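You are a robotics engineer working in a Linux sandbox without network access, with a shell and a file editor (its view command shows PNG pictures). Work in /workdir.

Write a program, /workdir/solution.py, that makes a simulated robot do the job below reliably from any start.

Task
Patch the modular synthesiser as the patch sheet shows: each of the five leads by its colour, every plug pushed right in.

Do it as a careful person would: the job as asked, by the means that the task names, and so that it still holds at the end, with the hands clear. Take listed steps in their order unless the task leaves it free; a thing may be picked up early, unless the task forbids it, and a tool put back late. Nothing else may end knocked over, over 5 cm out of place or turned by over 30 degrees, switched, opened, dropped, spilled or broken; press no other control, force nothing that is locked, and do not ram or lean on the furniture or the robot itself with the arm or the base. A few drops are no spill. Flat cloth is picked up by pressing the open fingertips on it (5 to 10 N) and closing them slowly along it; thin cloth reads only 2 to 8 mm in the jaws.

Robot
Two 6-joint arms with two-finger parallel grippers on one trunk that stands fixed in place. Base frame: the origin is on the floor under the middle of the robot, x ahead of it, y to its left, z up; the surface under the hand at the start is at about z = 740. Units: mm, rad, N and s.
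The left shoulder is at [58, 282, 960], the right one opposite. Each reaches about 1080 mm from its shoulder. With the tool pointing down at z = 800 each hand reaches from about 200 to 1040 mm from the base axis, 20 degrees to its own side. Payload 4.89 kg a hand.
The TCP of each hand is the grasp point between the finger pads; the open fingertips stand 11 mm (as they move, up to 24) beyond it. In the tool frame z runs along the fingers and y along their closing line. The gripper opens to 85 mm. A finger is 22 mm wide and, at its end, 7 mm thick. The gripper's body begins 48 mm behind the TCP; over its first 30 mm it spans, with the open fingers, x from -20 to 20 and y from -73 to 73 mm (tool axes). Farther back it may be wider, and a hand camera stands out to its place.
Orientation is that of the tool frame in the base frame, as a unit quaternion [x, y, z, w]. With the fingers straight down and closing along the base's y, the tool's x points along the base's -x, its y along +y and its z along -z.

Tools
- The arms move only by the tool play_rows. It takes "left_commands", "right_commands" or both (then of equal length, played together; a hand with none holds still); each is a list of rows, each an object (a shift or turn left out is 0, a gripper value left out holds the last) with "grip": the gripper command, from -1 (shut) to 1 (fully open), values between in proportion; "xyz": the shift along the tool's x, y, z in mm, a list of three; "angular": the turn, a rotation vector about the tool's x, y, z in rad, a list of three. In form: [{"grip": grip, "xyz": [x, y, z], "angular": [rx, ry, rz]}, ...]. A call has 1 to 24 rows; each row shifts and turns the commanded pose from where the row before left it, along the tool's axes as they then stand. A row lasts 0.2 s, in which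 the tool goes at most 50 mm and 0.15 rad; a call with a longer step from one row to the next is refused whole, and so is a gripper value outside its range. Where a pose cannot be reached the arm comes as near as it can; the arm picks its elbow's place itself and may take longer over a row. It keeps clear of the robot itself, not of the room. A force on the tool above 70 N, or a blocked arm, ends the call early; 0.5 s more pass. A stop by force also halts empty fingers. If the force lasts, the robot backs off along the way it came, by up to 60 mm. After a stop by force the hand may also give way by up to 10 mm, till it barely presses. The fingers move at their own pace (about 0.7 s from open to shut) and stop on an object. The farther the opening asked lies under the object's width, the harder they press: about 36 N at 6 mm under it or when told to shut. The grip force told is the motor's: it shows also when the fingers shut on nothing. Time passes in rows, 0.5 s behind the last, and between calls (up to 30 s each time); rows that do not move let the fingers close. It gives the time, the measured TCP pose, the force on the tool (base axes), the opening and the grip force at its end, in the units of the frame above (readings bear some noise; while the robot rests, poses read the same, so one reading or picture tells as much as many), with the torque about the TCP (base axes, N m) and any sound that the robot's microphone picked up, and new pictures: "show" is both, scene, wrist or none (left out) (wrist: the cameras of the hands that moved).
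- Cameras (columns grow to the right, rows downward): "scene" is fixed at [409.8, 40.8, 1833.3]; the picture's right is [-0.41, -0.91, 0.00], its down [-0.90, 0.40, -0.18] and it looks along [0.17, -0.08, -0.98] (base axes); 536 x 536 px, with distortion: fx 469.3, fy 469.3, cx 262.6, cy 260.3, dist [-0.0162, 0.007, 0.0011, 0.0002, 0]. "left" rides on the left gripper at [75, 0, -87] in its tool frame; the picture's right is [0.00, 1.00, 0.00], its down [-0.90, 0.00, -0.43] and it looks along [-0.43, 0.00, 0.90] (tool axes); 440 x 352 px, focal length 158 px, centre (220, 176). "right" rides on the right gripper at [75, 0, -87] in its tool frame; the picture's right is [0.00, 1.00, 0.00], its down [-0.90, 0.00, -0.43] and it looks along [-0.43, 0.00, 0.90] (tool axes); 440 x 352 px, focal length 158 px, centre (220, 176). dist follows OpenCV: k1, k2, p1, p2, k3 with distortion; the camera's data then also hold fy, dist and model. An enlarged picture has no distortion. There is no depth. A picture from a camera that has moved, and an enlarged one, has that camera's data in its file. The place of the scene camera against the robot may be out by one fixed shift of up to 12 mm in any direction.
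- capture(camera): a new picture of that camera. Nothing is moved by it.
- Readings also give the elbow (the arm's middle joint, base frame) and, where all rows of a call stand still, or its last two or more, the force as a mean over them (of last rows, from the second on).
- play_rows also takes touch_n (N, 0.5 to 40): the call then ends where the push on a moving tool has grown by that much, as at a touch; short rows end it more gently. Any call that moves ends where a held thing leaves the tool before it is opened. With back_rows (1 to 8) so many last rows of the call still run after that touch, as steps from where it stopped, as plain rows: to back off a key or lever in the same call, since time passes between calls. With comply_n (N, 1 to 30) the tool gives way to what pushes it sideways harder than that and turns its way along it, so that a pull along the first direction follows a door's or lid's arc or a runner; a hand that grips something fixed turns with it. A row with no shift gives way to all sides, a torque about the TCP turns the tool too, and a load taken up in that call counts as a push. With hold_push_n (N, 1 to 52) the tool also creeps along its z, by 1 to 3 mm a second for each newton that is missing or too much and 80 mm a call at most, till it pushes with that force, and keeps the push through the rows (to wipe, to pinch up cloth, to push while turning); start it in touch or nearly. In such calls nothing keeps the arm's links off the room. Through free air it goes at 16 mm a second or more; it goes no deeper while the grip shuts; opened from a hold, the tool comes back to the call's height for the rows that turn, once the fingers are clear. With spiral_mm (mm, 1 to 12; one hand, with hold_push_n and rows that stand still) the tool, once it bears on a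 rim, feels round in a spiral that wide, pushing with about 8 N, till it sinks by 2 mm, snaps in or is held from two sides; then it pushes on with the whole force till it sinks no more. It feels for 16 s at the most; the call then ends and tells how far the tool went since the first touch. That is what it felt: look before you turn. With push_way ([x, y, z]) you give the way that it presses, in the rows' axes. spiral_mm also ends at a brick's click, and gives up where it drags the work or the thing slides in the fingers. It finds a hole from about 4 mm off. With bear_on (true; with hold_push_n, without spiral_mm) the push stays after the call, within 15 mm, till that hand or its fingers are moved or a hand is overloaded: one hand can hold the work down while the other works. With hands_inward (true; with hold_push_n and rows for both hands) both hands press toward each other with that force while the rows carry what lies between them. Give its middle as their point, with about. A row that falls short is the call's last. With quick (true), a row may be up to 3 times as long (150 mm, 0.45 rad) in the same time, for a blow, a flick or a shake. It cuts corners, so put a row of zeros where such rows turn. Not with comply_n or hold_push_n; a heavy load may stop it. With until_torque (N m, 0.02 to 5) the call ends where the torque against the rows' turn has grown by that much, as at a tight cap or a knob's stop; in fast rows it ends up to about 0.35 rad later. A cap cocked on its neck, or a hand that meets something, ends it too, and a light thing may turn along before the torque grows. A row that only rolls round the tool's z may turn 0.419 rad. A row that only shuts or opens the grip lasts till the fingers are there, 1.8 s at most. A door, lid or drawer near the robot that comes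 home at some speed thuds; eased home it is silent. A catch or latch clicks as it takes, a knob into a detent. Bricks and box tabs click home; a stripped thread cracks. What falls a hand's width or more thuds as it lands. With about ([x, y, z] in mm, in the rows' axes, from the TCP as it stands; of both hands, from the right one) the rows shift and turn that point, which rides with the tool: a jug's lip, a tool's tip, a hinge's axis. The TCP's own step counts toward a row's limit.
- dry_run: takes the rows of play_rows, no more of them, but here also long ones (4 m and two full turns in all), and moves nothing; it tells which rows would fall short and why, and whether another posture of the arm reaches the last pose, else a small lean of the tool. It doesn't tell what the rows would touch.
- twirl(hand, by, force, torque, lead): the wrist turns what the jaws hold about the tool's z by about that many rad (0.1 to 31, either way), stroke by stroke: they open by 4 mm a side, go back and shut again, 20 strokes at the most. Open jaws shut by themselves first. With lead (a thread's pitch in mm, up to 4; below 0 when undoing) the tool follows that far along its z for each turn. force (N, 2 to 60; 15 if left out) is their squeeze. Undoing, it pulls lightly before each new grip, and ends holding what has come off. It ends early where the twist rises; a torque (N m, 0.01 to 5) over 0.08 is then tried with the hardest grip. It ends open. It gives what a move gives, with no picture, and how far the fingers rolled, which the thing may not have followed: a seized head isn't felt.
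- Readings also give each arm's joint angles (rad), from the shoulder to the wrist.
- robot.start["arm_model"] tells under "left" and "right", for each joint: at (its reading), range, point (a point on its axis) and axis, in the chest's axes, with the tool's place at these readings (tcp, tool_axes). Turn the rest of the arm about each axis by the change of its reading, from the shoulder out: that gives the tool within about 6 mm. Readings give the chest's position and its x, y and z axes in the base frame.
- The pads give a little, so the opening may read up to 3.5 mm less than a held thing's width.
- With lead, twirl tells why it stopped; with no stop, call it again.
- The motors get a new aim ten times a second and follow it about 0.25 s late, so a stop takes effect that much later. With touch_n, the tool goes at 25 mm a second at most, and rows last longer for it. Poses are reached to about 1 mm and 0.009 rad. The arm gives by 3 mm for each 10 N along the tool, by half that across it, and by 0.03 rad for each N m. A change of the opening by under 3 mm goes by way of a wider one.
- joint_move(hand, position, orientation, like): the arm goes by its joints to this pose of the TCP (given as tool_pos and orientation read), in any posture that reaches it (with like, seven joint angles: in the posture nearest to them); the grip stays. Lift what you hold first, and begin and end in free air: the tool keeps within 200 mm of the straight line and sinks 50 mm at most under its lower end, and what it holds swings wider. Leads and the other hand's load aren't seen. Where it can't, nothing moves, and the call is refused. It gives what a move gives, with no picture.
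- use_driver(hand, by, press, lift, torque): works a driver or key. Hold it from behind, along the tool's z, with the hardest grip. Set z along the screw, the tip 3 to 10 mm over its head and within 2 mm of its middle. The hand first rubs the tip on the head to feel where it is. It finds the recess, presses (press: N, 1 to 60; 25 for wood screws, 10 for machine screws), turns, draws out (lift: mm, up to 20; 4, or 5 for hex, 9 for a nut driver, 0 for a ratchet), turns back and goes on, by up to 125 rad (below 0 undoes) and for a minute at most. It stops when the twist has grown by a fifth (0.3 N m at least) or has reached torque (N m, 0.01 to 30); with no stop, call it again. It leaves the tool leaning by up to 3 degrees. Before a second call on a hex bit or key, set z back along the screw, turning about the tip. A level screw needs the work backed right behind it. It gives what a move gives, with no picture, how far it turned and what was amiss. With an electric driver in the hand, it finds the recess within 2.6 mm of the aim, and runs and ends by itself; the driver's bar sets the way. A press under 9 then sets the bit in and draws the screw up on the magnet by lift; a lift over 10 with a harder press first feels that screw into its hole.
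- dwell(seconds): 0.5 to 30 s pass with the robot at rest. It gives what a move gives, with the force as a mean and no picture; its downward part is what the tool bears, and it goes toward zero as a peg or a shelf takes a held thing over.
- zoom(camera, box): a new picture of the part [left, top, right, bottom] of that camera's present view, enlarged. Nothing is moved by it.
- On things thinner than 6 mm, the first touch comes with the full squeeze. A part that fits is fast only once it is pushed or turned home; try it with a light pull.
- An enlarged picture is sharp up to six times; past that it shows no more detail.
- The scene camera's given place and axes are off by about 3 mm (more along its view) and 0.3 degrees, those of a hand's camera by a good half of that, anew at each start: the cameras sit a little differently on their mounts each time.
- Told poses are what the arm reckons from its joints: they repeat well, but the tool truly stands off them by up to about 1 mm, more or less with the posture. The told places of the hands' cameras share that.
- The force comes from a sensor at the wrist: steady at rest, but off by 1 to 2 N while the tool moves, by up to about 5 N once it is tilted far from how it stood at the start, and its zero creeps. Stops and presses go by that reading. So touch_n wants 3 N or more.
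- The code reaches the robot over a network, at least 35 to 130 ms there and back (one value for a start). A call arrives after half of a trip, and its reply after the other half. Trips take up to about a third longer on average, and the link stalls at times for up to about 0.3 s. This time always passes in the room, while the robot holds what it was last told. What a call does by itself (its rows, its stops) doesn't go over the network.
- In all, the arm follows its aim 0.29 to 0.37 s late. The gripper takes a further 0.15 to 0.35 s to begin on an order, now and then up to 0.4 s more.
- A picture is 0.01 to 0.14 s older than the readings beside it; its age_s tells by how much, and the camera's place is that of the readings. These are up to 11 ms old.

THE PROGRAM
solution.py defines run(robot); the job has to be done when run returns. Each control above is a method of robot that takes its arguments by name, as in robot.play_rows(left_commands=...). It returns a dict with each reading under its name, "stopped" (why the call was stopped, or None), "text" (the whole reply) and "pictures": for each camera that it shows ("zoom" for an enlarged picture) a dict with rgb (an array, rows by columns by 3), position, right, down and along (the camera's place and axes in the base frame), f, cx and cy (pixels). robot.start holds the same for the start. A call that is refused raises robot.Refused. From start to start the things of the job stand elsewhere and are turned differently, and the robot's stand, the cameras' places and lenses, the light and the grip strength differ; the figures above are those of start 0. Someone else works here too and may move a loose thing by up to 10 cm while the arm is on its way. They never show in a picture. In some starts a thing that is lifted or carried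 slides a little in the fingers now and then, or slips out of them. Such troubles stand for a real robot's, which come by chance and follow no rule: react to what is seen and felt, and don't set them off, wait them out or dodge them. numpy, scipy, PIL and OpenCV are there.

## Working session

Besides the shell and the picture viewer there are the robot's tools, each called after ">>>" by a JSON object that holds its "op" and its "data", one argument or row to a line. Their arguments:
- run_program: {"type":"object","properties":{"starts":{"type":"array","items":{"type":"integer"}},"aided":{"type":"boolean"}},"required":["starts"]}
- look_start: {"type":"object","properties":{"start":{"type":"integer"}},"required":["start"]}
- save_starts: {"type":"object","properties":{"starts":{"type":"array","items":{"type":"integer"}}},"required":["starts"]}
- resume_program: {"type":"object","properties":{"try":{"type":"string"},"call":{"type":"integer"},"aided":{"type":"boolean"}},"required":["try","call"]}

Start 0 reads:
time_s: 0.0
left_tool_pos: [633.1, 277.7, 1082.8]
left_orientation: [0.0, 1.0, -0.001, 0.0]
left_force: [0.0, 0.0, 0.0]
left_torque: [0.0, 0.0, 0.0]
left_finger_gap: 85.2
left_grip_force: 0.0
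left_joint angles: [0.014, 0.204, 0.0, 1.497, 1.7, 1.569, 0.014]
left_elbow: [146.0, 412.0, 1376.0]
right_tool_pos: [553.1, -249.6, 1137.6]
right_orientation: [0.0, 1.0, 0.0, 0.0]
right_force: [0.0, 0.0, 0.0]
right_torque: [0.0, 0.0, 0.0]
right_finger_gap: 85.2
right_grip_force: 0.1
right_joint angles: [0.073, 0.03, 0.0, 1.555, 1.585, 1.571, 0.073]
right_elbow: [72.0, -412.1, 1384.9]
chest position: [0.1, -0.1, 959.8]
chest axes: [[1.0, 0.0, 0.0], [0.0, 1.0, 0.0], [0.0, 0.0, 1.0]]
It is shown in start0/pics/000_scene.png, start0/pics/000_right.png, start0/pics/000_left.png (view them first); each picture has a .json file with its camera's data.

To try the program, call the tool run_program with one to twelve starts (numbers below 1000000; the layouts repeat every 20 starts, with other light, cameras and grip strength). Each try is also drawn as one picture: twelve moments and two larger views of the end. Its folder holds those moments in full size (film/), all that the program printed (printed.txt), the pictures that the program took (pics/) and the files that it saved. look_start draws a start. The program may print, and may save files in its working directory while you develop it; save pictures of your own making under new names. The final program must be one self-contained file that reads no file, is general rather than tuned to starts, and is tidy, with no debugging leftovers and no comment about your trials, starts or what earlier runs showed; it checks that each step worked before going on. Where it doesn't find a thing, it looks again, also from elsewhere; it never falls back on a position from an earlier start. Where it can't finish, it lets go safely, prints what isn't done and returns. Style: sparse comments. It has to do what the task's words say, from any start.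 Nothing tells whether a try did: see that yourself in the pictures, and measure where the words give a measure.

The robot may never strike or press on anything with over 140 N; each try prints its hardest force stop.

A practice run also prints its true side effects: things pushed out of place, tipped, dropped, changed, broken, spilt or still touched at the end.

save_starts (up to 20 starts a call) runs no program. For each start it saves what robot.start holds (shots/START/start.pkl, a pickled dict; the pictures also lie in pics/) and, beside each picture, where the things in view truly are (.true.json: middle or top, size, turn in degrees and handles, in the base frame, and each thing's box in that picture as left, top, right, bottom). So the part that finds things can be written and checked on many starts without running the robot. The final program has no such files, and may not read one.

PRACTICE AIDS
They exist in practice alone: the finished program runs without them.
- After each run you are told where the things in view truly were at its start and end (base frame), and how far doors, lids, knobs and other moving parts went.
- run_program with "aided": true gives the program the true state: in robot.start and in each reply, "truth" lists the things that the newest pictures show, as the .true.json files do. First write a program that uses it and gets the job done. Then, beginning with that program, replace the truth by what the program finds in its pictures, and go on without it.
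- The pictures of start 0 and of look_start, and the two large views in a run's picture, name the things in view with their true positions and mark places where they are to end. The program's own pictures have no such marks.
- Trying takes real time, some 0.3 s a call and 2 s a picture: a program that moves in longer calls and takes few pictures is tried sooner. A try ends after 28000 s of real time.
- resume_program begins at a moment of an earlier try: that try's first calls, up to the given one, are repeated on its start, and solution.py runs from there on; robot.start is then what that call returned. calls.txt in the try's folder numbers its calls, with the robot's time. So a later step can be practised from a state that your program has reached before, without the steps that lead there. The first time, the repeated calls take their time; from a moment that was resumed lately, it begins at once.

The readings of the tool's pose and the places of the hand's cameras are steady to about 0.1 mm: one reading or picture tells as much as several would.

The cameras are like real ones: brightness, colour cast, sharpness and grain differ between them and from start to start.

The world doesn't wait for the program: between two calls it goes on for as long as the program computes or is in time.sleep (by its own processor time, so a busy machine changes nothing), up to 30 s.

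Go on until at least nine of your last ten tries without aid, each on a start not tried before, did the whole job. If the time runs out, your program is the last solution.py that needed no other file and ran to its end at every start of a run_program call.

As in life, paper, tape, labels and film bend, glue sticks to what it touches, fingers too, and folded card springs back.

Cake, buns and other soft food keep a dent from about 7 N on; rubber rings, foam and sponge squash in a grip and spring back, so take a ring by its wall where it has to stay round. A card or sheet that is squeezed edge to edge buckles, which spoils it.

```bash
cd /workdir; ls -laR . | head -50; cat start0/pics/*.json; nproc; free -g; python3 -c "import cv2, scipy, numpy; print(cv2.__version__, scipy.__version__, numpy.__version__)"
```

```text
.:
total 16
drwxr-xr-x  4 agent agent 4096 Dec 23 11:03 .
drwxr-xr-x 22 root  root  4096 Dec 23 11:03 ..
drwxr-xr-x  2 agent agent 4096 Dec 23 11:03 pics
drwxr-xr-x  3 agent agent 4096 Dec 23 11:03 start0

./pics:
total 8
drwxr-xr-x 2 agent agent 4096 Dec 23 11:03 .
drwxr-xr-x 4 agent agent 4096 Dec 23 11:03 ..

./start0:
total 12
drwxr-xr-x 3 agent agent 4096 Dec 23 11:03 .
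drwxr-xr-x 4 agent agent 4096 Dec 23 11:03 ..
drwxr-xr-x 2 agent agent 4096 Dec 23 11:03 pics

./start0/pics:
total 828
drwxr-xr-x 2 agent agent   4096 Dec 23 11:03 .
drwxr-xr-x 3 agent agent   4096 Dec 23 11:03 ..
-rw-r--r-- 1 agent agent    195 Jan  1  1970 000_left.json
-rw-r--r-- 1 agent agent 218403 Jan  1  1970 000_left.png
-rw-r--r-- 1 agent agent    193 Jan  1  1970 000_right.json
-rw-r--r-- 1 agent agent 197567 Jan  1  1970 000_right.png
-rw-r--r-- 1 agent agent    273 Jan  1  1970 000_scene.json
-rw-r--r-- 1 agent agent 403792 Jan  1  1970 000_scene.png
{"position": [558.5, 277.9, 1171.2], "right": [-0.0001, 1.0, -0.0006], "down": [0.9032, 0.0003, 0.4294], "along": [0.4294, -0.0005, -0.9032], "f": 158.1, "cx": 220.0, "cy": 176.0, "age_s": 0.014}{"position": [477.8, -249.2, 1225.3], "right": [0.0005, 1.0, 0.0014], "down": [0.9029, -0.0011, 0.4298], "along": [0.4298, 0.001, -0.9029], "f": 158.1, "cx": 220.0, "cy": 176.0, "age_s": 0.041}{"position": [409.8, 40.8, 1833.3], "right": [-0.4091, -0.9125, 0.0], "down": [-0.8968, 0.4021, -0.1845], "along": [0.1684, -0.0755, -0.9828], "f": 469.3, "cx": 262.6, "cy": 260.3, "fy": 469.3, "dist": [-0.0162, 0.007, 0.0011, 0.0002, 0], "model": "radial", "age_s": 0.038}2
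               total        used        free      shared  buff/cache   available
Mem:               3           0           3           0           0           3
Swap:              0           0           0
4.12.0 1.16.1 2.3.5
```

View /workdir/start0/pics/000_scene.png

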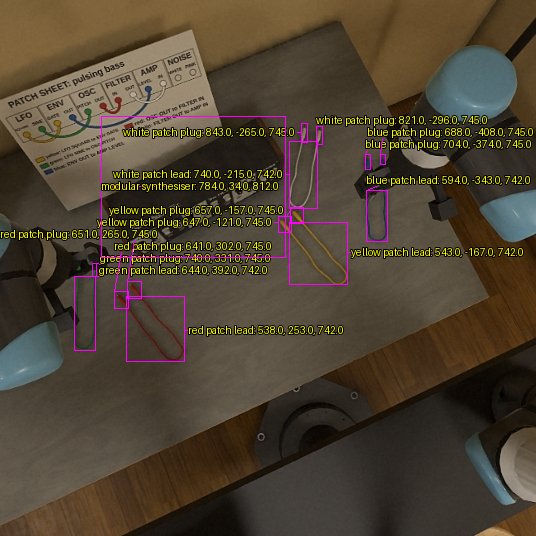

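View /workdir/start0/pics/000_right.png

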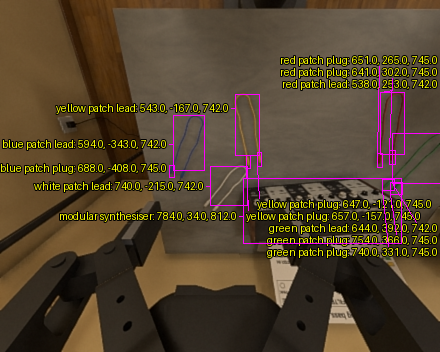

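View /workdir/start0/pics/000_left.png

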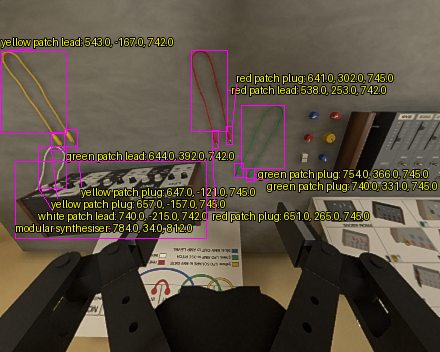

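>>> {"op": "save_starts", "data": {
  "starts": [0,1,2,3,4,5,6,7,8,9,10,11,12,13,14,15,16,17,18,19]
}}

```text
shots/0: start.pkl, pics/000_scene.true.json, pics/000_right.true.json, pics/000_left.true.json
shots/1: start.pkl, pics/000_scene.true.json, pics/000_right.true.json, pics/000_left.true.json
shots/2: start.pkl, pics/000_scene.true.json, pics/000_right.true.json, pics/000_left.true.json
shots/3: start.pkl, pics/000_scene.true.json, pics/000_right.true.json, pics/000_left.true.json
shots/4: start.pkl, pics/000_scene.true.json, pics/000_right.true.json, pics/000_left.true.json
shots/5: start.pkl, pics/000_scene.true.json, pics/000_right.true.json, pics/000_left.true.json
shots/6: start.pkl, pics/000_scene.true.json, pics/000_right.true.json, pics/000_left.true.json
shots/7: start.pkl, pics/000_scene.true.json, pics/000_right.true.json, pics/000_left.true.json
shots/8: start.pkl, pics/000_scene.true.json, pics/000_right.true.json, pics/000_left.true.json
shots/9: start.pkl, pics/000_scene.true.json, pics/000_right.true.json, pics/000_left.true.json
shots/10: start.pkl, pics/000_scene.true.json, pics/000_right.true.json, pics/000_left.true.json
shots/11: start.pkl, pics/000_scene.true.json, pics/000_right.true.json, pics/000_left.true.json
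shots/12: start.pkl, pics/000_scene.true.json, pics/000_right.true.json, pics/000_left.true.json
shots/13: start.pkl, pics/000_scene.true.json, pics/000_right.true.json, pics/000_left.true.json
shots/14: start.pkl, pics/000_scene.true.json, pics/000_right.true.json, pics/000_left.true.json
shots/15: start.pkl, pics/000_scene.true.json, pics/000_right.true.json, pics/000_left.true.json
shots/16: start.pkl, pics/000_scene.true.json, pics/000_right.true.json, pics/000_left.true.json
shots/17: start.pkl, pics/000_scene.true.json, pics/000_right.true.json, pics/000_left.true.json
shots/18: start.pkl, pics/000_scene.true.json, pics/000_right.true.json, pics/000_left.true.json
shots/19: start.pkl, pics/000_scene.true.json, pics/000_right.true.json, pics/000_left.true.json
```

>>> {"op": "look_start", "data": {
  "start": 1
}}

```text
time_s: 0.0
left_tool_pos: [617.3, 388.0, 1125.0]
left_orientation: [0.0, 1.0, 0.0, 0.001]
left_force: [0.0, 0.0, 0.0]
left_torque: [0.0, 0.0, 0.0]
left_finger_gap: 85.2
left_grip_force: 0.0
left_joint angles: [-0.185, 0.117, 0.0, 1.494, 1.613, 1.571, -0.185]
left_elbow: [110.1, 421.9, 1382.0]
right_tool_pos: [538.7, -156.5, 1066.7]
right_orientation: [0.0, 1.0, -0.001, 0.001]
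right_force: [0.0, 0.0, 0.0]
right_torque: [0.0, 0.0, 0.0]
right_finger_gap: 85.2
right_grip_force: 0.1
right_joint angles: [0.257, 0.105, 0.0, 1.655, 1.761, 1.574, 0.257]
right_elbow: [100.9, -402.0, 1383.1]
chest position: [-0.0, -0.0, 959.8]
chest axes: [[1.0, 0.0, 0.0], [0.0, 1.0, 0.0], [0.0, 0.0, 1.0]]
pictures: runs/002_start1/pics/000_scene.png, runs/002_start1/pics/000_right.png, runs/002_start1/pics/000_left.png
```

```bash
cd /workdir; ls shots/0 shots/0/pics; cat shots/0/pics/000_scene.true.json; echo; python3 -c "
import pickle
d=pickle.load(open('shots/0/start.pkl','rb'))
for k,v in d.items():
    if k=='pictures':
        for c,p in v.items(): print(c,{a:(b if a!='rgb' else b.shape) for a,b in p.items()})
    else: print(k,v)
"
```

```text
shots/0:
pics
start.pkl

shots/0/pics:
000_left.json
000_left.png
000_left.true.json
000_right.json
000_right.png
000_right.true.json
000_scene.json
000_scene.png
000_scene.true.json
{"time_s": 0.0, "things": [{"name": "yellow patch lead", "centre": [543.0, -167.0, 742.0], "corners": [[467.0, -173.0, 742.0], [470.0, -201.0, 742.0], [634.0, -163.0, 745.0], [625.0, -126.0, 745.0]], "top_z": 745.0, "box": [289, 222, 347, 284]}, {"name": "yellow patch plug", "centre": [647.0, -121.0, 745.0], "size": [10.0, 10.0, 48.0], "yaw": 104.0, "tilt": 90, "foot_top_z": [740.0, 750.0], "box": [278, 216, 291, 232]}, {"name": "yellow patch plug", "centre": [657.0, -157.0, 745.0], "size": [10.0, 10.0, 48.0], "yaw": 104.0, "tilt": 90, "foot_top_z": [740.0, 750.0], "box": [290, 207, 303, 223]}, {"name": "green patch lead", "centre": [644.0, 392.0, 742.0], "corners": [[569.0, 413.0, 742.0], [719.0, 340.0, 745.0], [733.0, 375.0, 745.0], [582.0, 435.0, 742.0]], "top_z": 745.0, "box": [74, 276, 95, 350]}, {"name": "green patch plug", "centre":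 [754.0, 366.0, 745.0], "size": [10.0, 10.0, 48.0], "yaw": 68.0, "tilt": 90, "foot_top_z": [740.0, 750.0]}, {"name": "green patch plug", "centre": [740.0, 331.0, 745.0], "size": [10.0, 10.0, 48.0], "yaw": 68.0, "tilt": 90, "foot_top_z": [740.0, 750.0], "box": [92, 263, 96, 276]}, {"name": "blue patch lead", "centre": [594.0, -343.0, 742.0], "corners": [[520.0, -328.0, 742.0], [667.0, -398.0, 745.0], [683.0, -364.0, 745.0], [530.0, -298.0, 742.0]], "top_z": 745.0, "box": [366, 190, 387, 241]}, {"name": "blue patch plug", "centre": [704.0, -374.0, 745.0], "size": [10.0, 10.0, 48.0], "yaw": 65.0, "tilt": 90, "foot_top_z": [740.0, 750.0], "box": [365, 154, 370, 169]}, {"name": "blue patch plug", "centre": [688.0, -408.0, 745.0], "size": [10.0, 10.0, 48.0], "yaw": 65.0, "tilt": 90, "foot_top_z": [740.0, 750.0], "box": [380, 154, 385, 164]}, {"name": "red patch lead", "centre": [538.0, 253.0, 742.0], "corners": [[462.0, 245.0, 742.0], [471.0, 216.0, 742.0], [629.0, 259.0, 745.0], [618.0, 296.0, 745.0]], "top_z": 745.0, "box": [126, 296, 184, 361]}, {"name": "red patch plug", "centre": [641.0, 302.0, 745.0], "size": [10.0, 10.0, 48.0], "yaw": 106.0, "tilt": 90, "foot_top_z": [740.0, 750.0], "box": [114, 291, 128, 308]}, {"name": "red patch plug", "centre": [651.0, 265.0, 745.0], "size": [10.0, 10.0, 48.0], "yaw": 106.0, "tilt": 90, "foot_top_z": [740.0, 750.0], "box": [127, 281, 141, 298]}, {"name": "white patch lead", "centre": [740.0, -215.0, 742.0], "corners": [[672.0, -178.0, 742.0], [802.0, -283.0, 745.0], [824.0, -252.0, 745.0], [690.0, -159.0, 742.0]], "top_z": 745.0, "box": [289, 141, 317, 208]}, {"name": "white patch plug", "centre": [843.0, -265.0, 745.0], "size": [10.0, 10.0, 48.0], "yaw": 54.0, "tilt": 90, "foot_top_z": [740.0, 750.0], "box": [301, 123, 307, 142]},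 {"name": "white patch plug", "centre": [821.0, -296.0, 745.0], "size": [10.0, 10.0, 48.0], "yaw": 54.0, "tilt": 90, "foot_top_z": [740.0, 750.0], "box": [316, 126, 322, 144]}, {"name": "modular synthesiser", "centre": [784.0, 34.0, 812.0], "size": [390.0, 121.0, 144.0], "yaw": -84.0, "tilt": 0, "foot_top_z": [740.0, 884.0], "box": [101, 116, 285, 257]}]}
stopped None
text time_s: 0.0
left_tool_pos: [633.1, 277.7, 1082.8]
left_orientation: [0.0, 1.0, -0.001, 0.0]
left_force: [0.0, 0.0, 0.0]
left_torque: [0.0, 0.0, 0.0]
left_finger_gap: 85.2
left_grip_force: 0.0
left_joint angles: [0.014, 0.204, 0.0, 1.497, 1.7, 1.569, 0.014]
left_elbow: [146.0, 412.0, 1376.0]
right_tool_pos: [553.1, -249.6, 1137.6]
right_orientation: [0.0, 1.0, 0.0, 0.0]
right_force: [0.0, 0.0, 0.0]
right_torque: [0.0, 0.0, 0.0]
right_finger_gap: 85.2
right_grip_force: 0.1
right_joint angles: [0.073, 0.03, 0.0, 1.555, 1.585, 1.571, 0.073]
right_elbow: [72.0, -412.1, 1384.9]
chest position: [0.1, -0.1, 959.8]
chest axes: [[1.0, 0.0, 0.0], [0.0, 1.0, 0.0], [0.0, 0.0, 1.0]]
time_s 0.0
left_tool_pos [633.1, 277.7, 1082.8]
left_orientation [0.0, 1.0, -0.001, 0.0]
left_force [0.0, 0.0, 0.0]
left_torque [0.0, 0.0, 0.0]
left_finger_gap 85.2
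left_grip_force 0.0
left_joint angles [0.014, 0.204, 0.0, 1.497, 1.7, 1.569, 0.014]
left_elbow [146.0, 412.0, 1376.0]
right_tool_pos [553.1, -249.6, 1137.6]
right_orientation [0.0, 1.0, 0.0, 0.0]
right_force [0.0, 0.0, 0.0]
right_torque [0.0, 0.0, 0.0]
right_finger_gap 85.2
right_grip_force 0.1
right_joint angles [0.073, 0.03, 0.0, 1.555, 1.585, 1.571, 0.073]
right_elbow [72.0, -412.1, 1384.9]
chest position [0.1, -0.1, 959.8]
chest axes [[1.0, 0.0, 0.0], [0.0, 1.0, 0.0], [0.0, 0.0, 1.0]]
scene {'position': array([ 409.8,   40.8, 1833.3]), 'right': array([-0.4091, -0.9125,  0.    ]), 'down': array([-0.8968,  0.4021, -0.1845]), 'along': array([ 0.1684, -0.0755, -0.9828]), 'f': 469.3, 'cx': 262.6, 'cy': 260.3, 'fy': 469.3, 'dist': array([-0.0162,  0.007 ,  0.0011,  0.0002,  0.    ]), 'model': 'radial', 'age_s': 0.038, 'rgb': (536, 536, 3)}
right {'position': array([ 477.8, -249.2, 1225.3]), 'right': array([5.0e-04, 1.0e+00, 1.4e-03]), 'down': array([ 0.9029, -0.0011,  0.4298]), 'along': array([ 0.4298,  0.001 , -0.9029]), 'f': 158.1, 'cx': 220.0, 'cy': 176.0, 'age_s': 0.041, 'rgb': (352, 440, 3)}
left {'position': array([ 558.5,  277.9, 1171.2]), 'right': array([-1.e-04,  1.e+00, -6.e-04]), 'down': array([9.032e-01, 3.000e-04, 4.294e-01]), 'along': array([ 4.294e-01, -5.000e-04, -9.032e-01]), 'f': 158.1, 'cx': 220.0, 'cy': 176.0, 'age_s': 0.014, 'rgb': (352, 440, 3)}
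arm_model {'left': {'at': [0.01396, 0.20455, 0.0, 1.49679, 1.70047, 1.5694, 0.01414], 'range': [[-2.96706, 2.96706], [-1.65806, 1.95477], [0.0, 0.0], [0.03491, 2.86234], [-1.15192, 4.76475], [-2.96706, 2.96706], [-3.05433, 3.05433]], 'point': [[60.0, 420.0, 0.0], [58.1, 282.0, 0.0], [58.1, 282.0, 0.0], [146.2, 411.8, 416.1], [534.8, 406.4, 365.2], [533.1, 279.4, 365.2], [633.0, 277.9, 265.1]], 'axis': [[0.0, 0.0, -1.0], [0.0139, 0.9999, 0.0], [0.0, 0.0, 0.0], [0.0139, 0.9999, 0.0], [-0.0139, -0.9999, 0.0], [0.9999, -0.0139, -0.0008], [0.0009, 0.0013, 1.0]], 'slides': [False, False, False, False, False, False, False], 'tcp': [632.8, 277.7, 123.0], 'tool_axes': [[-1.0, -0.0002, 0.0009], [-0.0002, 1.0, -0.0013], [-0.0009, -0.0013, -1.0]]}, 'right': {'at': [0.07261, 0.02897, 0.0, 1.55526, 1.58406, 1.57027, 0.07295], 'range': [[-2.96706, 2.96706], [-1.65806, 1.95477], [0.0, 0.0], [0.03491, 2.86234], [-1.15192, 4.76475], [-2.96706, 2.96706], [-3.05433, 3.05433]], 'point': [[60.0, -420.0, 0.0], [50.0, -282.4, 0.0], [50.0, -282.4, 0.0], [71.8, -412.1, 424.8], [462.7, -383.7, 419.5], [453.5, -257.0, 419.5], [553.2, -249.7, 319.5]], 'axis': [[0.0, 0.0, 1.0], [-0.0725, 0.9974, 0.0], [0.0, 0.0, 0.0], [-0.0725, 0.9974, 0.0], [0.0725, -0.9974, 0.0], [-0.9974, -0.0725, 0.0003], [-0.0003, 0.0005, -1.0]], 'slides': [False, False, False, False, False, False, False], 'tcp': [553.2, -249.7, 177.5], 'tool_axes': [[-1.0, 0.0004, 0.0003], [0.0004, 1.0, 0.0005], [-0.0003, 0.0005, -1.0]]}}
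```

```bash
cd /workdir; mkdir -p tmp; python3 -c "
import pickle,numpy as np,cv2
for g in range(4):
  ims=[]
  for s in range(g*6,g*6+6):
    if s<20:
      d=pickle.load(open(f'shots/{s}/start.pkl','rb'))
      im=np.ascontiguousarray(d['pictures']['scene']['rgb'][:,:,::-1]); cv2.putText(im,str(s),(5,20),0,0.7,(255,255,255),2)
    else: im=np.zeros((536,536,3),np.uint8)
    ims.append(im)
  cv2.imwrite(f'tmp/m{g}.png',np.vstack([np.hstack(ims[:3]),np.hstack(ims[3:])]))
"
```

```text
(no output)
```

View /workdir/tmp/m0.png

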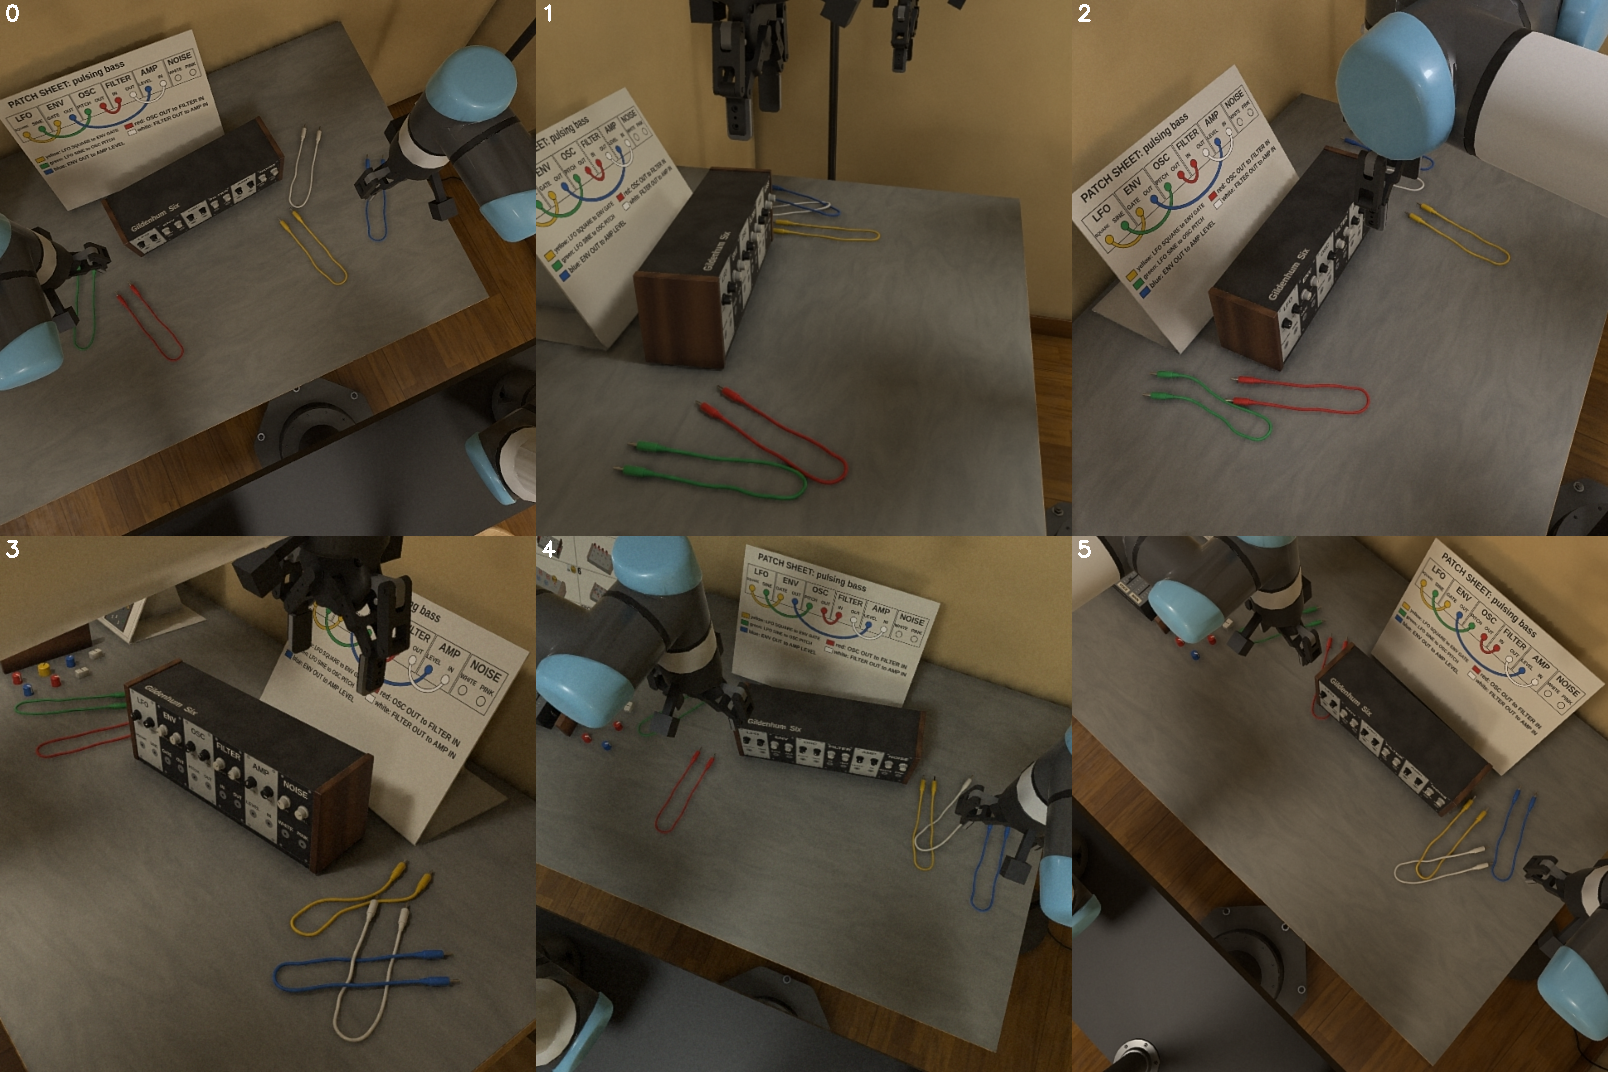

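View /workdir/tmp/m1.png

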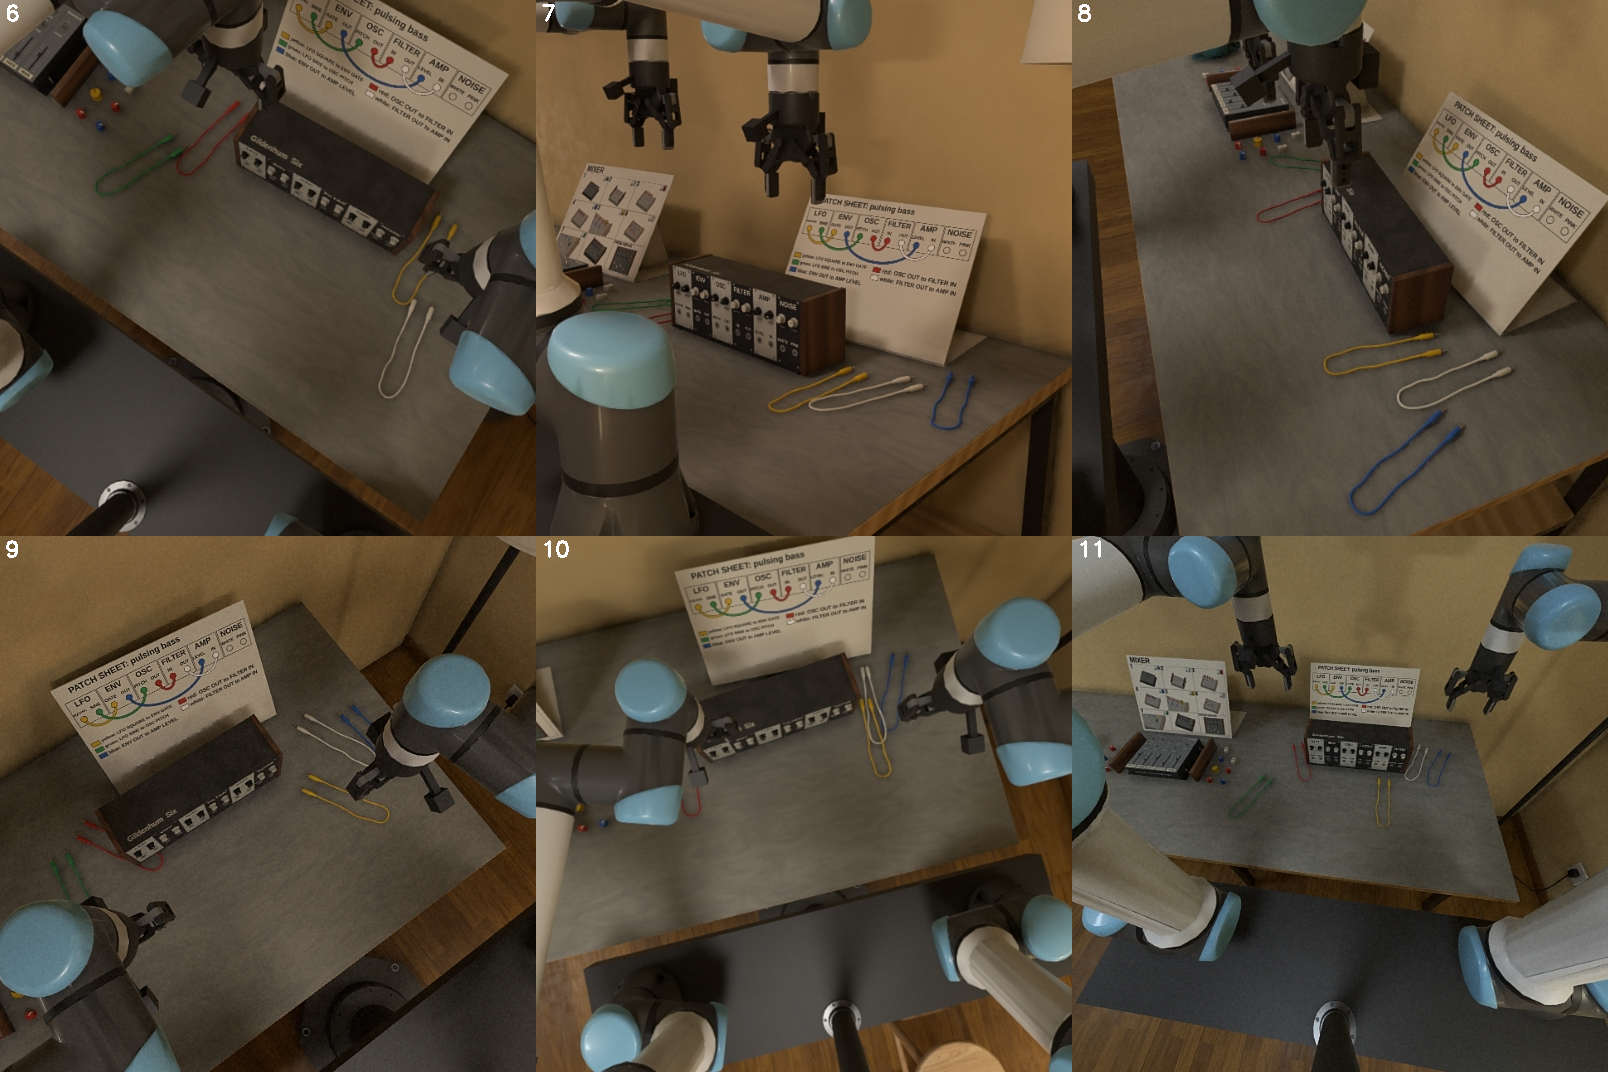

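View /workdir/tmp/m2.png

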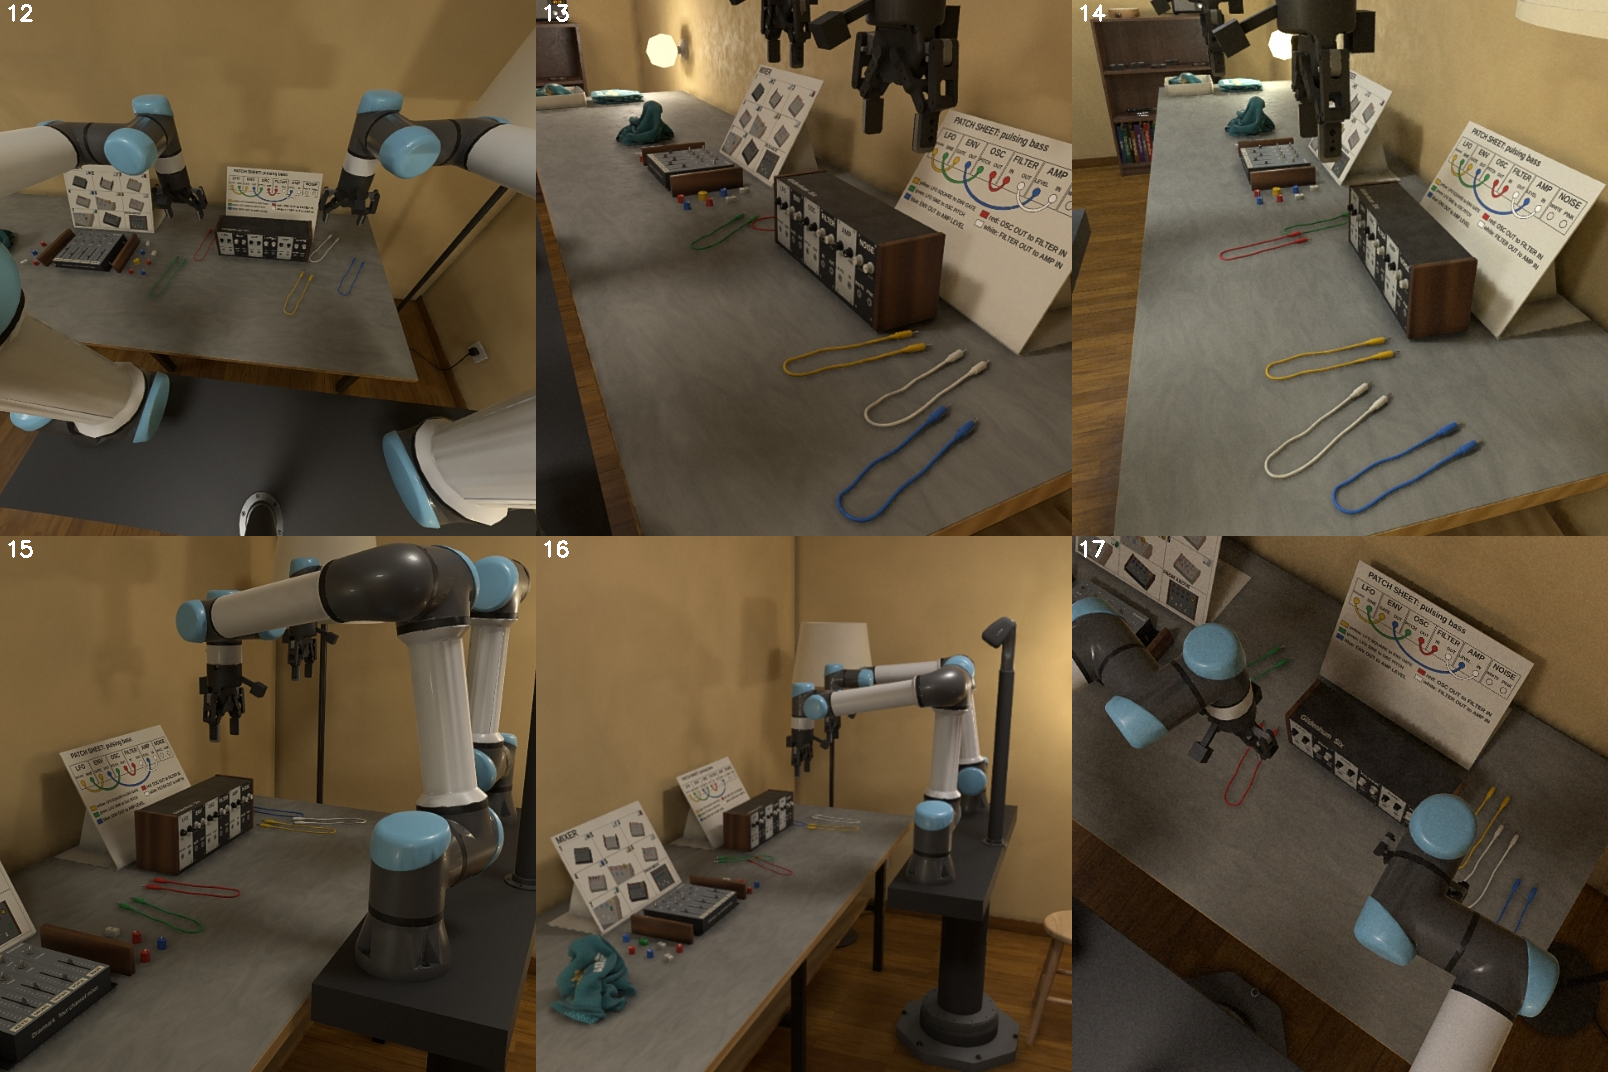

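```bash
cd /workdir; cat > tmp/tr.py <<'E'
import json,pickle,numpy as np
for s in range(20):
    th={}
    for c in ('scene','left','right'):
        for t in json.load(open(f'shots/{s}/pics/000_{c}.true.json'))['things']:
            th[(t['name'],tuple(t['centre']))]=t
    d=pickle.load(open(f'shots/{s}/start.pkl','rb'))
    print(s,'cam',d['pictures']['scene']['position'],d['pictures']['scene']['f'],d['pictures']['left']['f'],d['pictures']['right']['f'],d['chest position'])
    o=''
    for k,t in sorted(th.items()):
        if 'lead' in k[0]: continue
        o+=' %s(%d,%d,%d y%d)'%(k[0][:3],*k[1],t.get('yaw',0)-(90 if 'plug' in k[0] else -90))
        if 'plug' not in k[0] and t['size']!=[390,121,144]: o+=str(t['size'])
    print(o)
E
python3 tmp/tr.py
```

```text
0 cam [ 409.8   40.8 1833.3] 469.3 158.1 158.1 [0.1, -0.1, 959.8]
 blu(688,-408,745 y-25) blu(704,-374,745 y-25) gre(740,331,745 y-22) gre(754,366,745 y-22) mod(784,34,812 y6) red(641,302,745 y16) red(651,265,745 y16) whi(821,-296,745 y-36) whi(843,-265,745 y-36) yel(647,-121,745 y14) yel(657,-157,745 y14)
1 cam [ 422.   964.7 1300.1] 647.6 158.1 158.1 [-0.0, -0.0, 959.8]
 blu(590,612,749 y-57)[17.0, 17.0, 18.0] blu(816,-304,745 y-22) blu(840,-262,745 y-23) gre(734,516,745 y4) gre(737,478,745 y4) mod(774,133,812 y7) red(674,366,745 y-25) red(690,401,745 y-25) whi(842,-139,745 y29) yel(750,-99,745 y3) yel(752,-137,745 y3)
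2 cam [ 362.2  654.9 1578.6] 620.6 158.1 158.1 [0.0, 0.1, 960.0]
 blu(846,-361,745 y-4) gre(821,346,745 y23) gre(836,311,745 y23) mod(732,30,812 y2) red(704,296,745 y21) red(717,261,745 y22) yel(613,-236,745 y-15) yel(623,-199,745 y-15)
3 cam [ 147.8 -573.6 1439.4] 717.2 158.1 158.1 [-0.1, 0.2, 960.2]
 blu(621,-292,745 y-34) blu(645,-261,745 y-32) gre(608,463,745 y-30) gre(627,496,745 y-30) mod(632,129,812 y10) red(611,362,745 y-14) whi(637,-162,746 y32) whi(659,-196,745 y34) yel(714,-133,745 y19) yel(727,-169,745 y19)
4 cam [ 219.4  -35.8 1800.6] 501.8 158.1 158.1 [0.1, -0.0, 960.1]
 blu(683,-318,745 y1) blu(684,-356,745 y1) mod(717,83,812 y11) red(592,320,745 y-5) red(595,357,745 y-5) whi(727,-294,745 y-27) whi(757,-246,745 y-18) yel(716,-151,745 y10) yel(723,-176,745 y11)
5 cam [ 395.4  -68.7 1828.8] 494.6 158.1 158.1 [0.1, -0.0, 960.1]
 blu(845,-212,745 y17) blu(856,-248,745 y17) gre(850,409,745 y-30) gre(869,442,745 y-30) mod(745,72,812 y-1) red(833,351,745 y30) red(852,318,745 y30) whi(670,-257,745 y-32) whi(692,-229,745 y-33) yel(755,-184,745 y0) yel(755,-146,745 y0)
6 cam [ 260.   -78.3 1861.6] 549.3 158.1 158.1 [0.0, -0.0, 960.1]
 blu(672,-386,745 y20) blu(685,-422,745 y20) gre(539,337,745 y-23) gre(554,373,745 y-23) mod(646,24,812 y3) red(690,260,745 y-12) red(698,297,745 y-12) whi(539,-255,745 y10) whi(546,-292,745 y10) yel(720,-205,745 y4) yel(723,-243,745 y4)
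7 cam [-308.6 -992.5 1265.3] 717.2 158.1 158.1 [-0.1, 0.1, 959.9]
 blu(753,-400,745 y21) blu(767,-436,745 y21) gre(690,292,745 y-37) gre(713,322,745 y-37) mod(636,-15,812 y-1) whi(672,-383,745 y-22) whi(686,-348,745 y-22) yel(645,-285,745 y-5) yel(649,-247,745 y-5)
8 cam [ 350.3 -697.7 1491.9] 521.1 158.1 158.1 [-0.1, -0.1, 960.0]
 blu(651,-346,745 y20) blu(664,-381,745 y20) gre(777,387,745 y-33) mod(705,23,812 y-1) red(697,298,745 y10) red(704,261,745 y10) whi(800,-275,745 y3) whi(802,-313,745 y3) yel(709,-235,745 y-8) yel(714,-198,745 y-8)
9 cam [ 440.8  134.  1864.9] 498.2 158.1 158.1 [0.0, -0.3, 960.1]
 blu(756,-325,745 y7) blu(760,-363,745 y7) gre(836,391,745 y-5) gre(839,429,745 y-5) red(857,348,745 y31) red(877,315,745 y32) whi(792,-222,745 y25) whi(808,-257,745 y25) yel(657,-141,745 y31) yel(676,-173,745 y31)
10 cam [ 329.     5.  1847.2] 442.4 158.1 158.1 [0.1, 0.2, 960.0]
 blu(722,-386,745 y-24) blu(733,-352,745 y-24) gre(722,284,745 y-16) gre(732,320,745 y-16) mod(644,-18,812 y6) red(647,214,745 y-3) red(649,252,745 y-3) whi(715,-280,745 y0) whi(716,-267,745 y-6) yel(631,-264,745 y1) yel(634,-243,745 y-4)
11 cam [  -6.8   10.2 1486.9] 251.6 158.1 158.1 [0.1, 0.1, 959.9]
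 blu(808,-364,745 y-25) gre(567,333,745 y-23) gre(581,369,745 y-23) mod(725,19,812 y0) yel(625,-115,745 y-1) yel(625,-77,745 y-1)
12 cam [-4.0000e-01  9.2000e+00  1.4949e+03] 231.8 158.1 158.1 [0.0, -0.0, 960.2]
 blu(540,562,749 y-57)[17.0, 17.0, 18.0] blu(688,-350,745 y-27) blu(706,-316,745 y-27) gre(614,416,745 y-13) gre(623,453,745 y-13) mod(724,80,812 y0) red(540,615,749 y-66)[17.0, 17.0, 18.0] red(595,562,749 y-22)[17.0, 17.0, 18.0] whi(650,562,747 y4)[14.0, 24.0, 14.0] yel(593,-128,745 y-23) yel(608,-93,745 y-23)
13 cam [ 154.7 -740.3 1204. ] 589.6 158.1 158.1 [-0.1, -0.1, 960.0]
 blu(553,-305,745 y19) blu(566,-341,745 y19) gre(579,449,745 y37) gre(602,418,745 y37) mod(640,82,812 y-1) red(761,336,745 y-26) whi(654,-215,745 y15) whi(663,-251,745 y15) yel(616,-175,745 y-6) yel(621,-137,745 y-6)
14 cam [ 433.2 -744.6 1292.6] 530.3 158.1 158.1 [-0.1, -0.0, 959.9]
 blu(724,-272,745 y16) blu(735,-308,745 y16) gre(800,469,745 y21) red(644,385,745 y13) red(652,348,745 y13) whi(631,-166,745 y30) whi(650,-199,745 y30) yel(694,-61,745 y2) yel(695,-99,745 y2)
15 cam [-181.7 1451.9 1349.9] 717.2 158.1 158.1 [-0.2, -0.2, 959.9]
 blu(761,-401,745 y3) gre(645,316,745 y-12) gre(653,353,745 y-12) mod(694,-30,812 y0) pat(884,-20,873 y0)[420.0, 193.0, 265.0] red(659,245,745 y10) red(666,208,745 y10) whi(547,-316,745 y30) whi(566,-349,745 y30) yel(623,-252,745 y7) yel(628,-290,745 y7)
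16 cam [-319.3 2525.7 1602.3] 717.2 158.1 158.1 [0.0, 0.0, 960.0]
 blu(590,562,749 y-57)[17.0, 17.0, 18.0] gre(804,397,745 y29) gre(822,364,745 y29) mod(794,73,812 y-2) red(645,562,749 y-22)[17.0, 17.0, 18.0] red(698,319,745 y-26) red(715,353,745 y-26) whi(685,-273,745 y0) whi(685,-235,745 y0) yel(653,-95,745 y13) yel(662,-132,745 y13)
17 cam [ 241.2 -273.1 2166.9] 680.3 158.1 158.1 [-0.1, -0.1, 959.9]
 blu(722,-418,745 y5) blu(725,-456,745 y5) gre(876,308,745 y-22) gre(890,343,745 y-22) mod(749,-21,812 y-4) red(701,252,745 y11) red(708,214,745 y11) whi(804,-365,745 y0) whi(804,-327,745 y0) yel(871,-306,745 y-2) yel(872,-268,745 y-2)
18 cam [ 273.2  -27.2 1822.2] 485.0 158.1 158.1 [0.1, 0.0, 959.9]
 blu(830,-365,745 y-6) blu(834,-327,745 y-6) gre(632,325,745 y-24) gre(647,360,745 y-24) mod(744,38,812 y-2) red(738,267,745 y3) whi(815,-263,745 y-15) whi(825,-226,745 y-14) yel(683,-225,745 y-15) yel(694,-189,745 y-15)
19 cam [ 382.6  -99.1 1825.8] 516.2 158.1 158.1 [0.0, 0.1, 960.0]
 blu(759,-346,745 y-2) blu(761,-308,745 y-2) gre(709,393,745 y-7) gre(714,431,745 y-7) mod(764,74,812 y0) red(709,337,745 y20) red(723,301,745 y20) whi(744,-252,745 y-18) whi(755,-216,745 y-18) yel(636,-175,745 y-22) yel(651,-140,745 y-22)
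```

```bash
cd /workdir; cat > base.py <<'E'
import pickle, time
import numpy as np, cv2
from scipy.spatial.transform import Rotation as Rot

DOWN = np.array([[-1.0, 0, 0], [0, 1, 0], [0, 0, -1]])

def attitude(yaw, tilt, roll=0.0):
    return Rot.from_euler("ZXY", [yaw, roll, -tilt]).as_matrix() @ DOWN

class Bot:
    def __init__(self, robot):
        self.r = robot
        self.s = robot.start
        self.n = 0
    def pose(self, h):
        return np.array(self.s[h + "_tool_pos"], float), Rot.from_quat(self.s[h + "_orientation"]).as_matrix()
    def rows(self, p0, R0, p1, R1, step=45, turn=0.14):
        w = Rot.from_matrix(R0.T @ R1).as_rotvec()
        n = int(max(1, np.ceil(np.linalg.norm(p1 - p0) / step), np.ceil(np.linalg.norm(w) / turn)))
        out = []
        for i in range(n):
            R = R0 @ Rot.from_rotvec(w * i / n).as_matrix()
            out.append({"xyz": (R.T @ (p1 - p0) / n).tolist(), "angular": (w / n).tolist()})
        return out
    def go(self, h, p, R=None, grip=None, step=45, **kw):
        p0, R0 = self.pose(h)
        R = R0 if R is None else R
        p = np.array(p, float)
        rows = self.rows(p0, R0, p, R, step)
        if grip is not None: rows[0]["grip"] = grip
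        for i in range(0, len(rows), 24):
            t=time.time()
            self.s = self.r.play_rows(**{h + "_commands": rows[i:i + 24]}, **kw)
            if self.s["stopped"]: break
        p2, R2 = self.pose(h)
        print(h, "go", p.round(1), "err", (p2 - p).round(2), np.degrees(Rot.from_matrix(R2 @ R.T).as_rotvec()).round(2), "F", self.s[h + "_force"], "gap", self.s[h+"_finger_gap"], self.s["stopped"], "t", self.s["time_s"], round(time.time()-t,1))
    def grip(self, h, g):
        self.s = self.r.play_rows(**{h + "_commands": [{"grip": g}]})
        print("grip", g, self.s[h+"_finger_gap"], self.s[h+"_grip_force"], self.s[h + "_force"], self.s[h+"_tool_pos"], self.s["stopped"])
    def snap(self, cam, name, box=None):
        t=time.time()
        if box is None:
            r = self.r.capture(camera=cam); p = r["pictures"][cam]
        else:
            r = self.r.zoom(camera=cam, box=[float(b) for b in box]); p = r["pictures"]["zoom"]
        print("snap", name, {k: (v.shape if k == "rgb" else v) for k, v in p.items() if k in ("rgb","f","cx","cy")}, round(time.time()-t,1))
        pickle.dump({"pic": p, "state": {k: v for k, v in self.s.items() if k != "pictures"}, "truth": r.get("truth")}, open(name + ".pkl", "wb"))
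        cv2.imwrite(name + ".png", p["rgb"][:, :, ::-1])
        self.last = r
        return p
E
cat base.py > solution.py; cat >> solution.py <<'E'
def run(robot):
    b = Bot(robot)
    d = np.radians
    b.go("left", [450, 450, 1100])
    b.go("right", [600, 15, 900], attitude(d(6), d(45)))
    b.snap("right", "a")
    print(b.last.keys(), b.last["text"])
    b.snap("right", "a_z", [110, 20, 330, 196])
    print(b.last.keys(), b.last["text"], {k:v for k,v in b.last["pictures"]["zoom"].items() if k!="rgb"})
    b.snap("right", "a_z2", [110, 150, 330, 326])
    b.go("right", [660, 20, 810], attitude(d(6), d(30)))
    b.snap("right", "b")
    b.snap("right", "b_z", [110, 40, 330, 216])
    b.snap("right", "b_z2", [184, 70, 256, 142])
    b.grip("right", -0.5)
    b.snap("right", "c")
    b.grip("right", -0.76)
    b.snap("right", "d")
    b.snap("scene", "e", [130, 120, 330, 320])
    b.go("right", [620, -140, 850], attitude(d(14), d(30)), grip=1)
    b.go("right", [640, -140, 800], attitude(d(14), d(30)))
    b.snap("right", "f")
    b.snap("right", "f_z", [160, 100, 280, 220])
    print(b.last["truth"])
E
```

```text
(no output)
```

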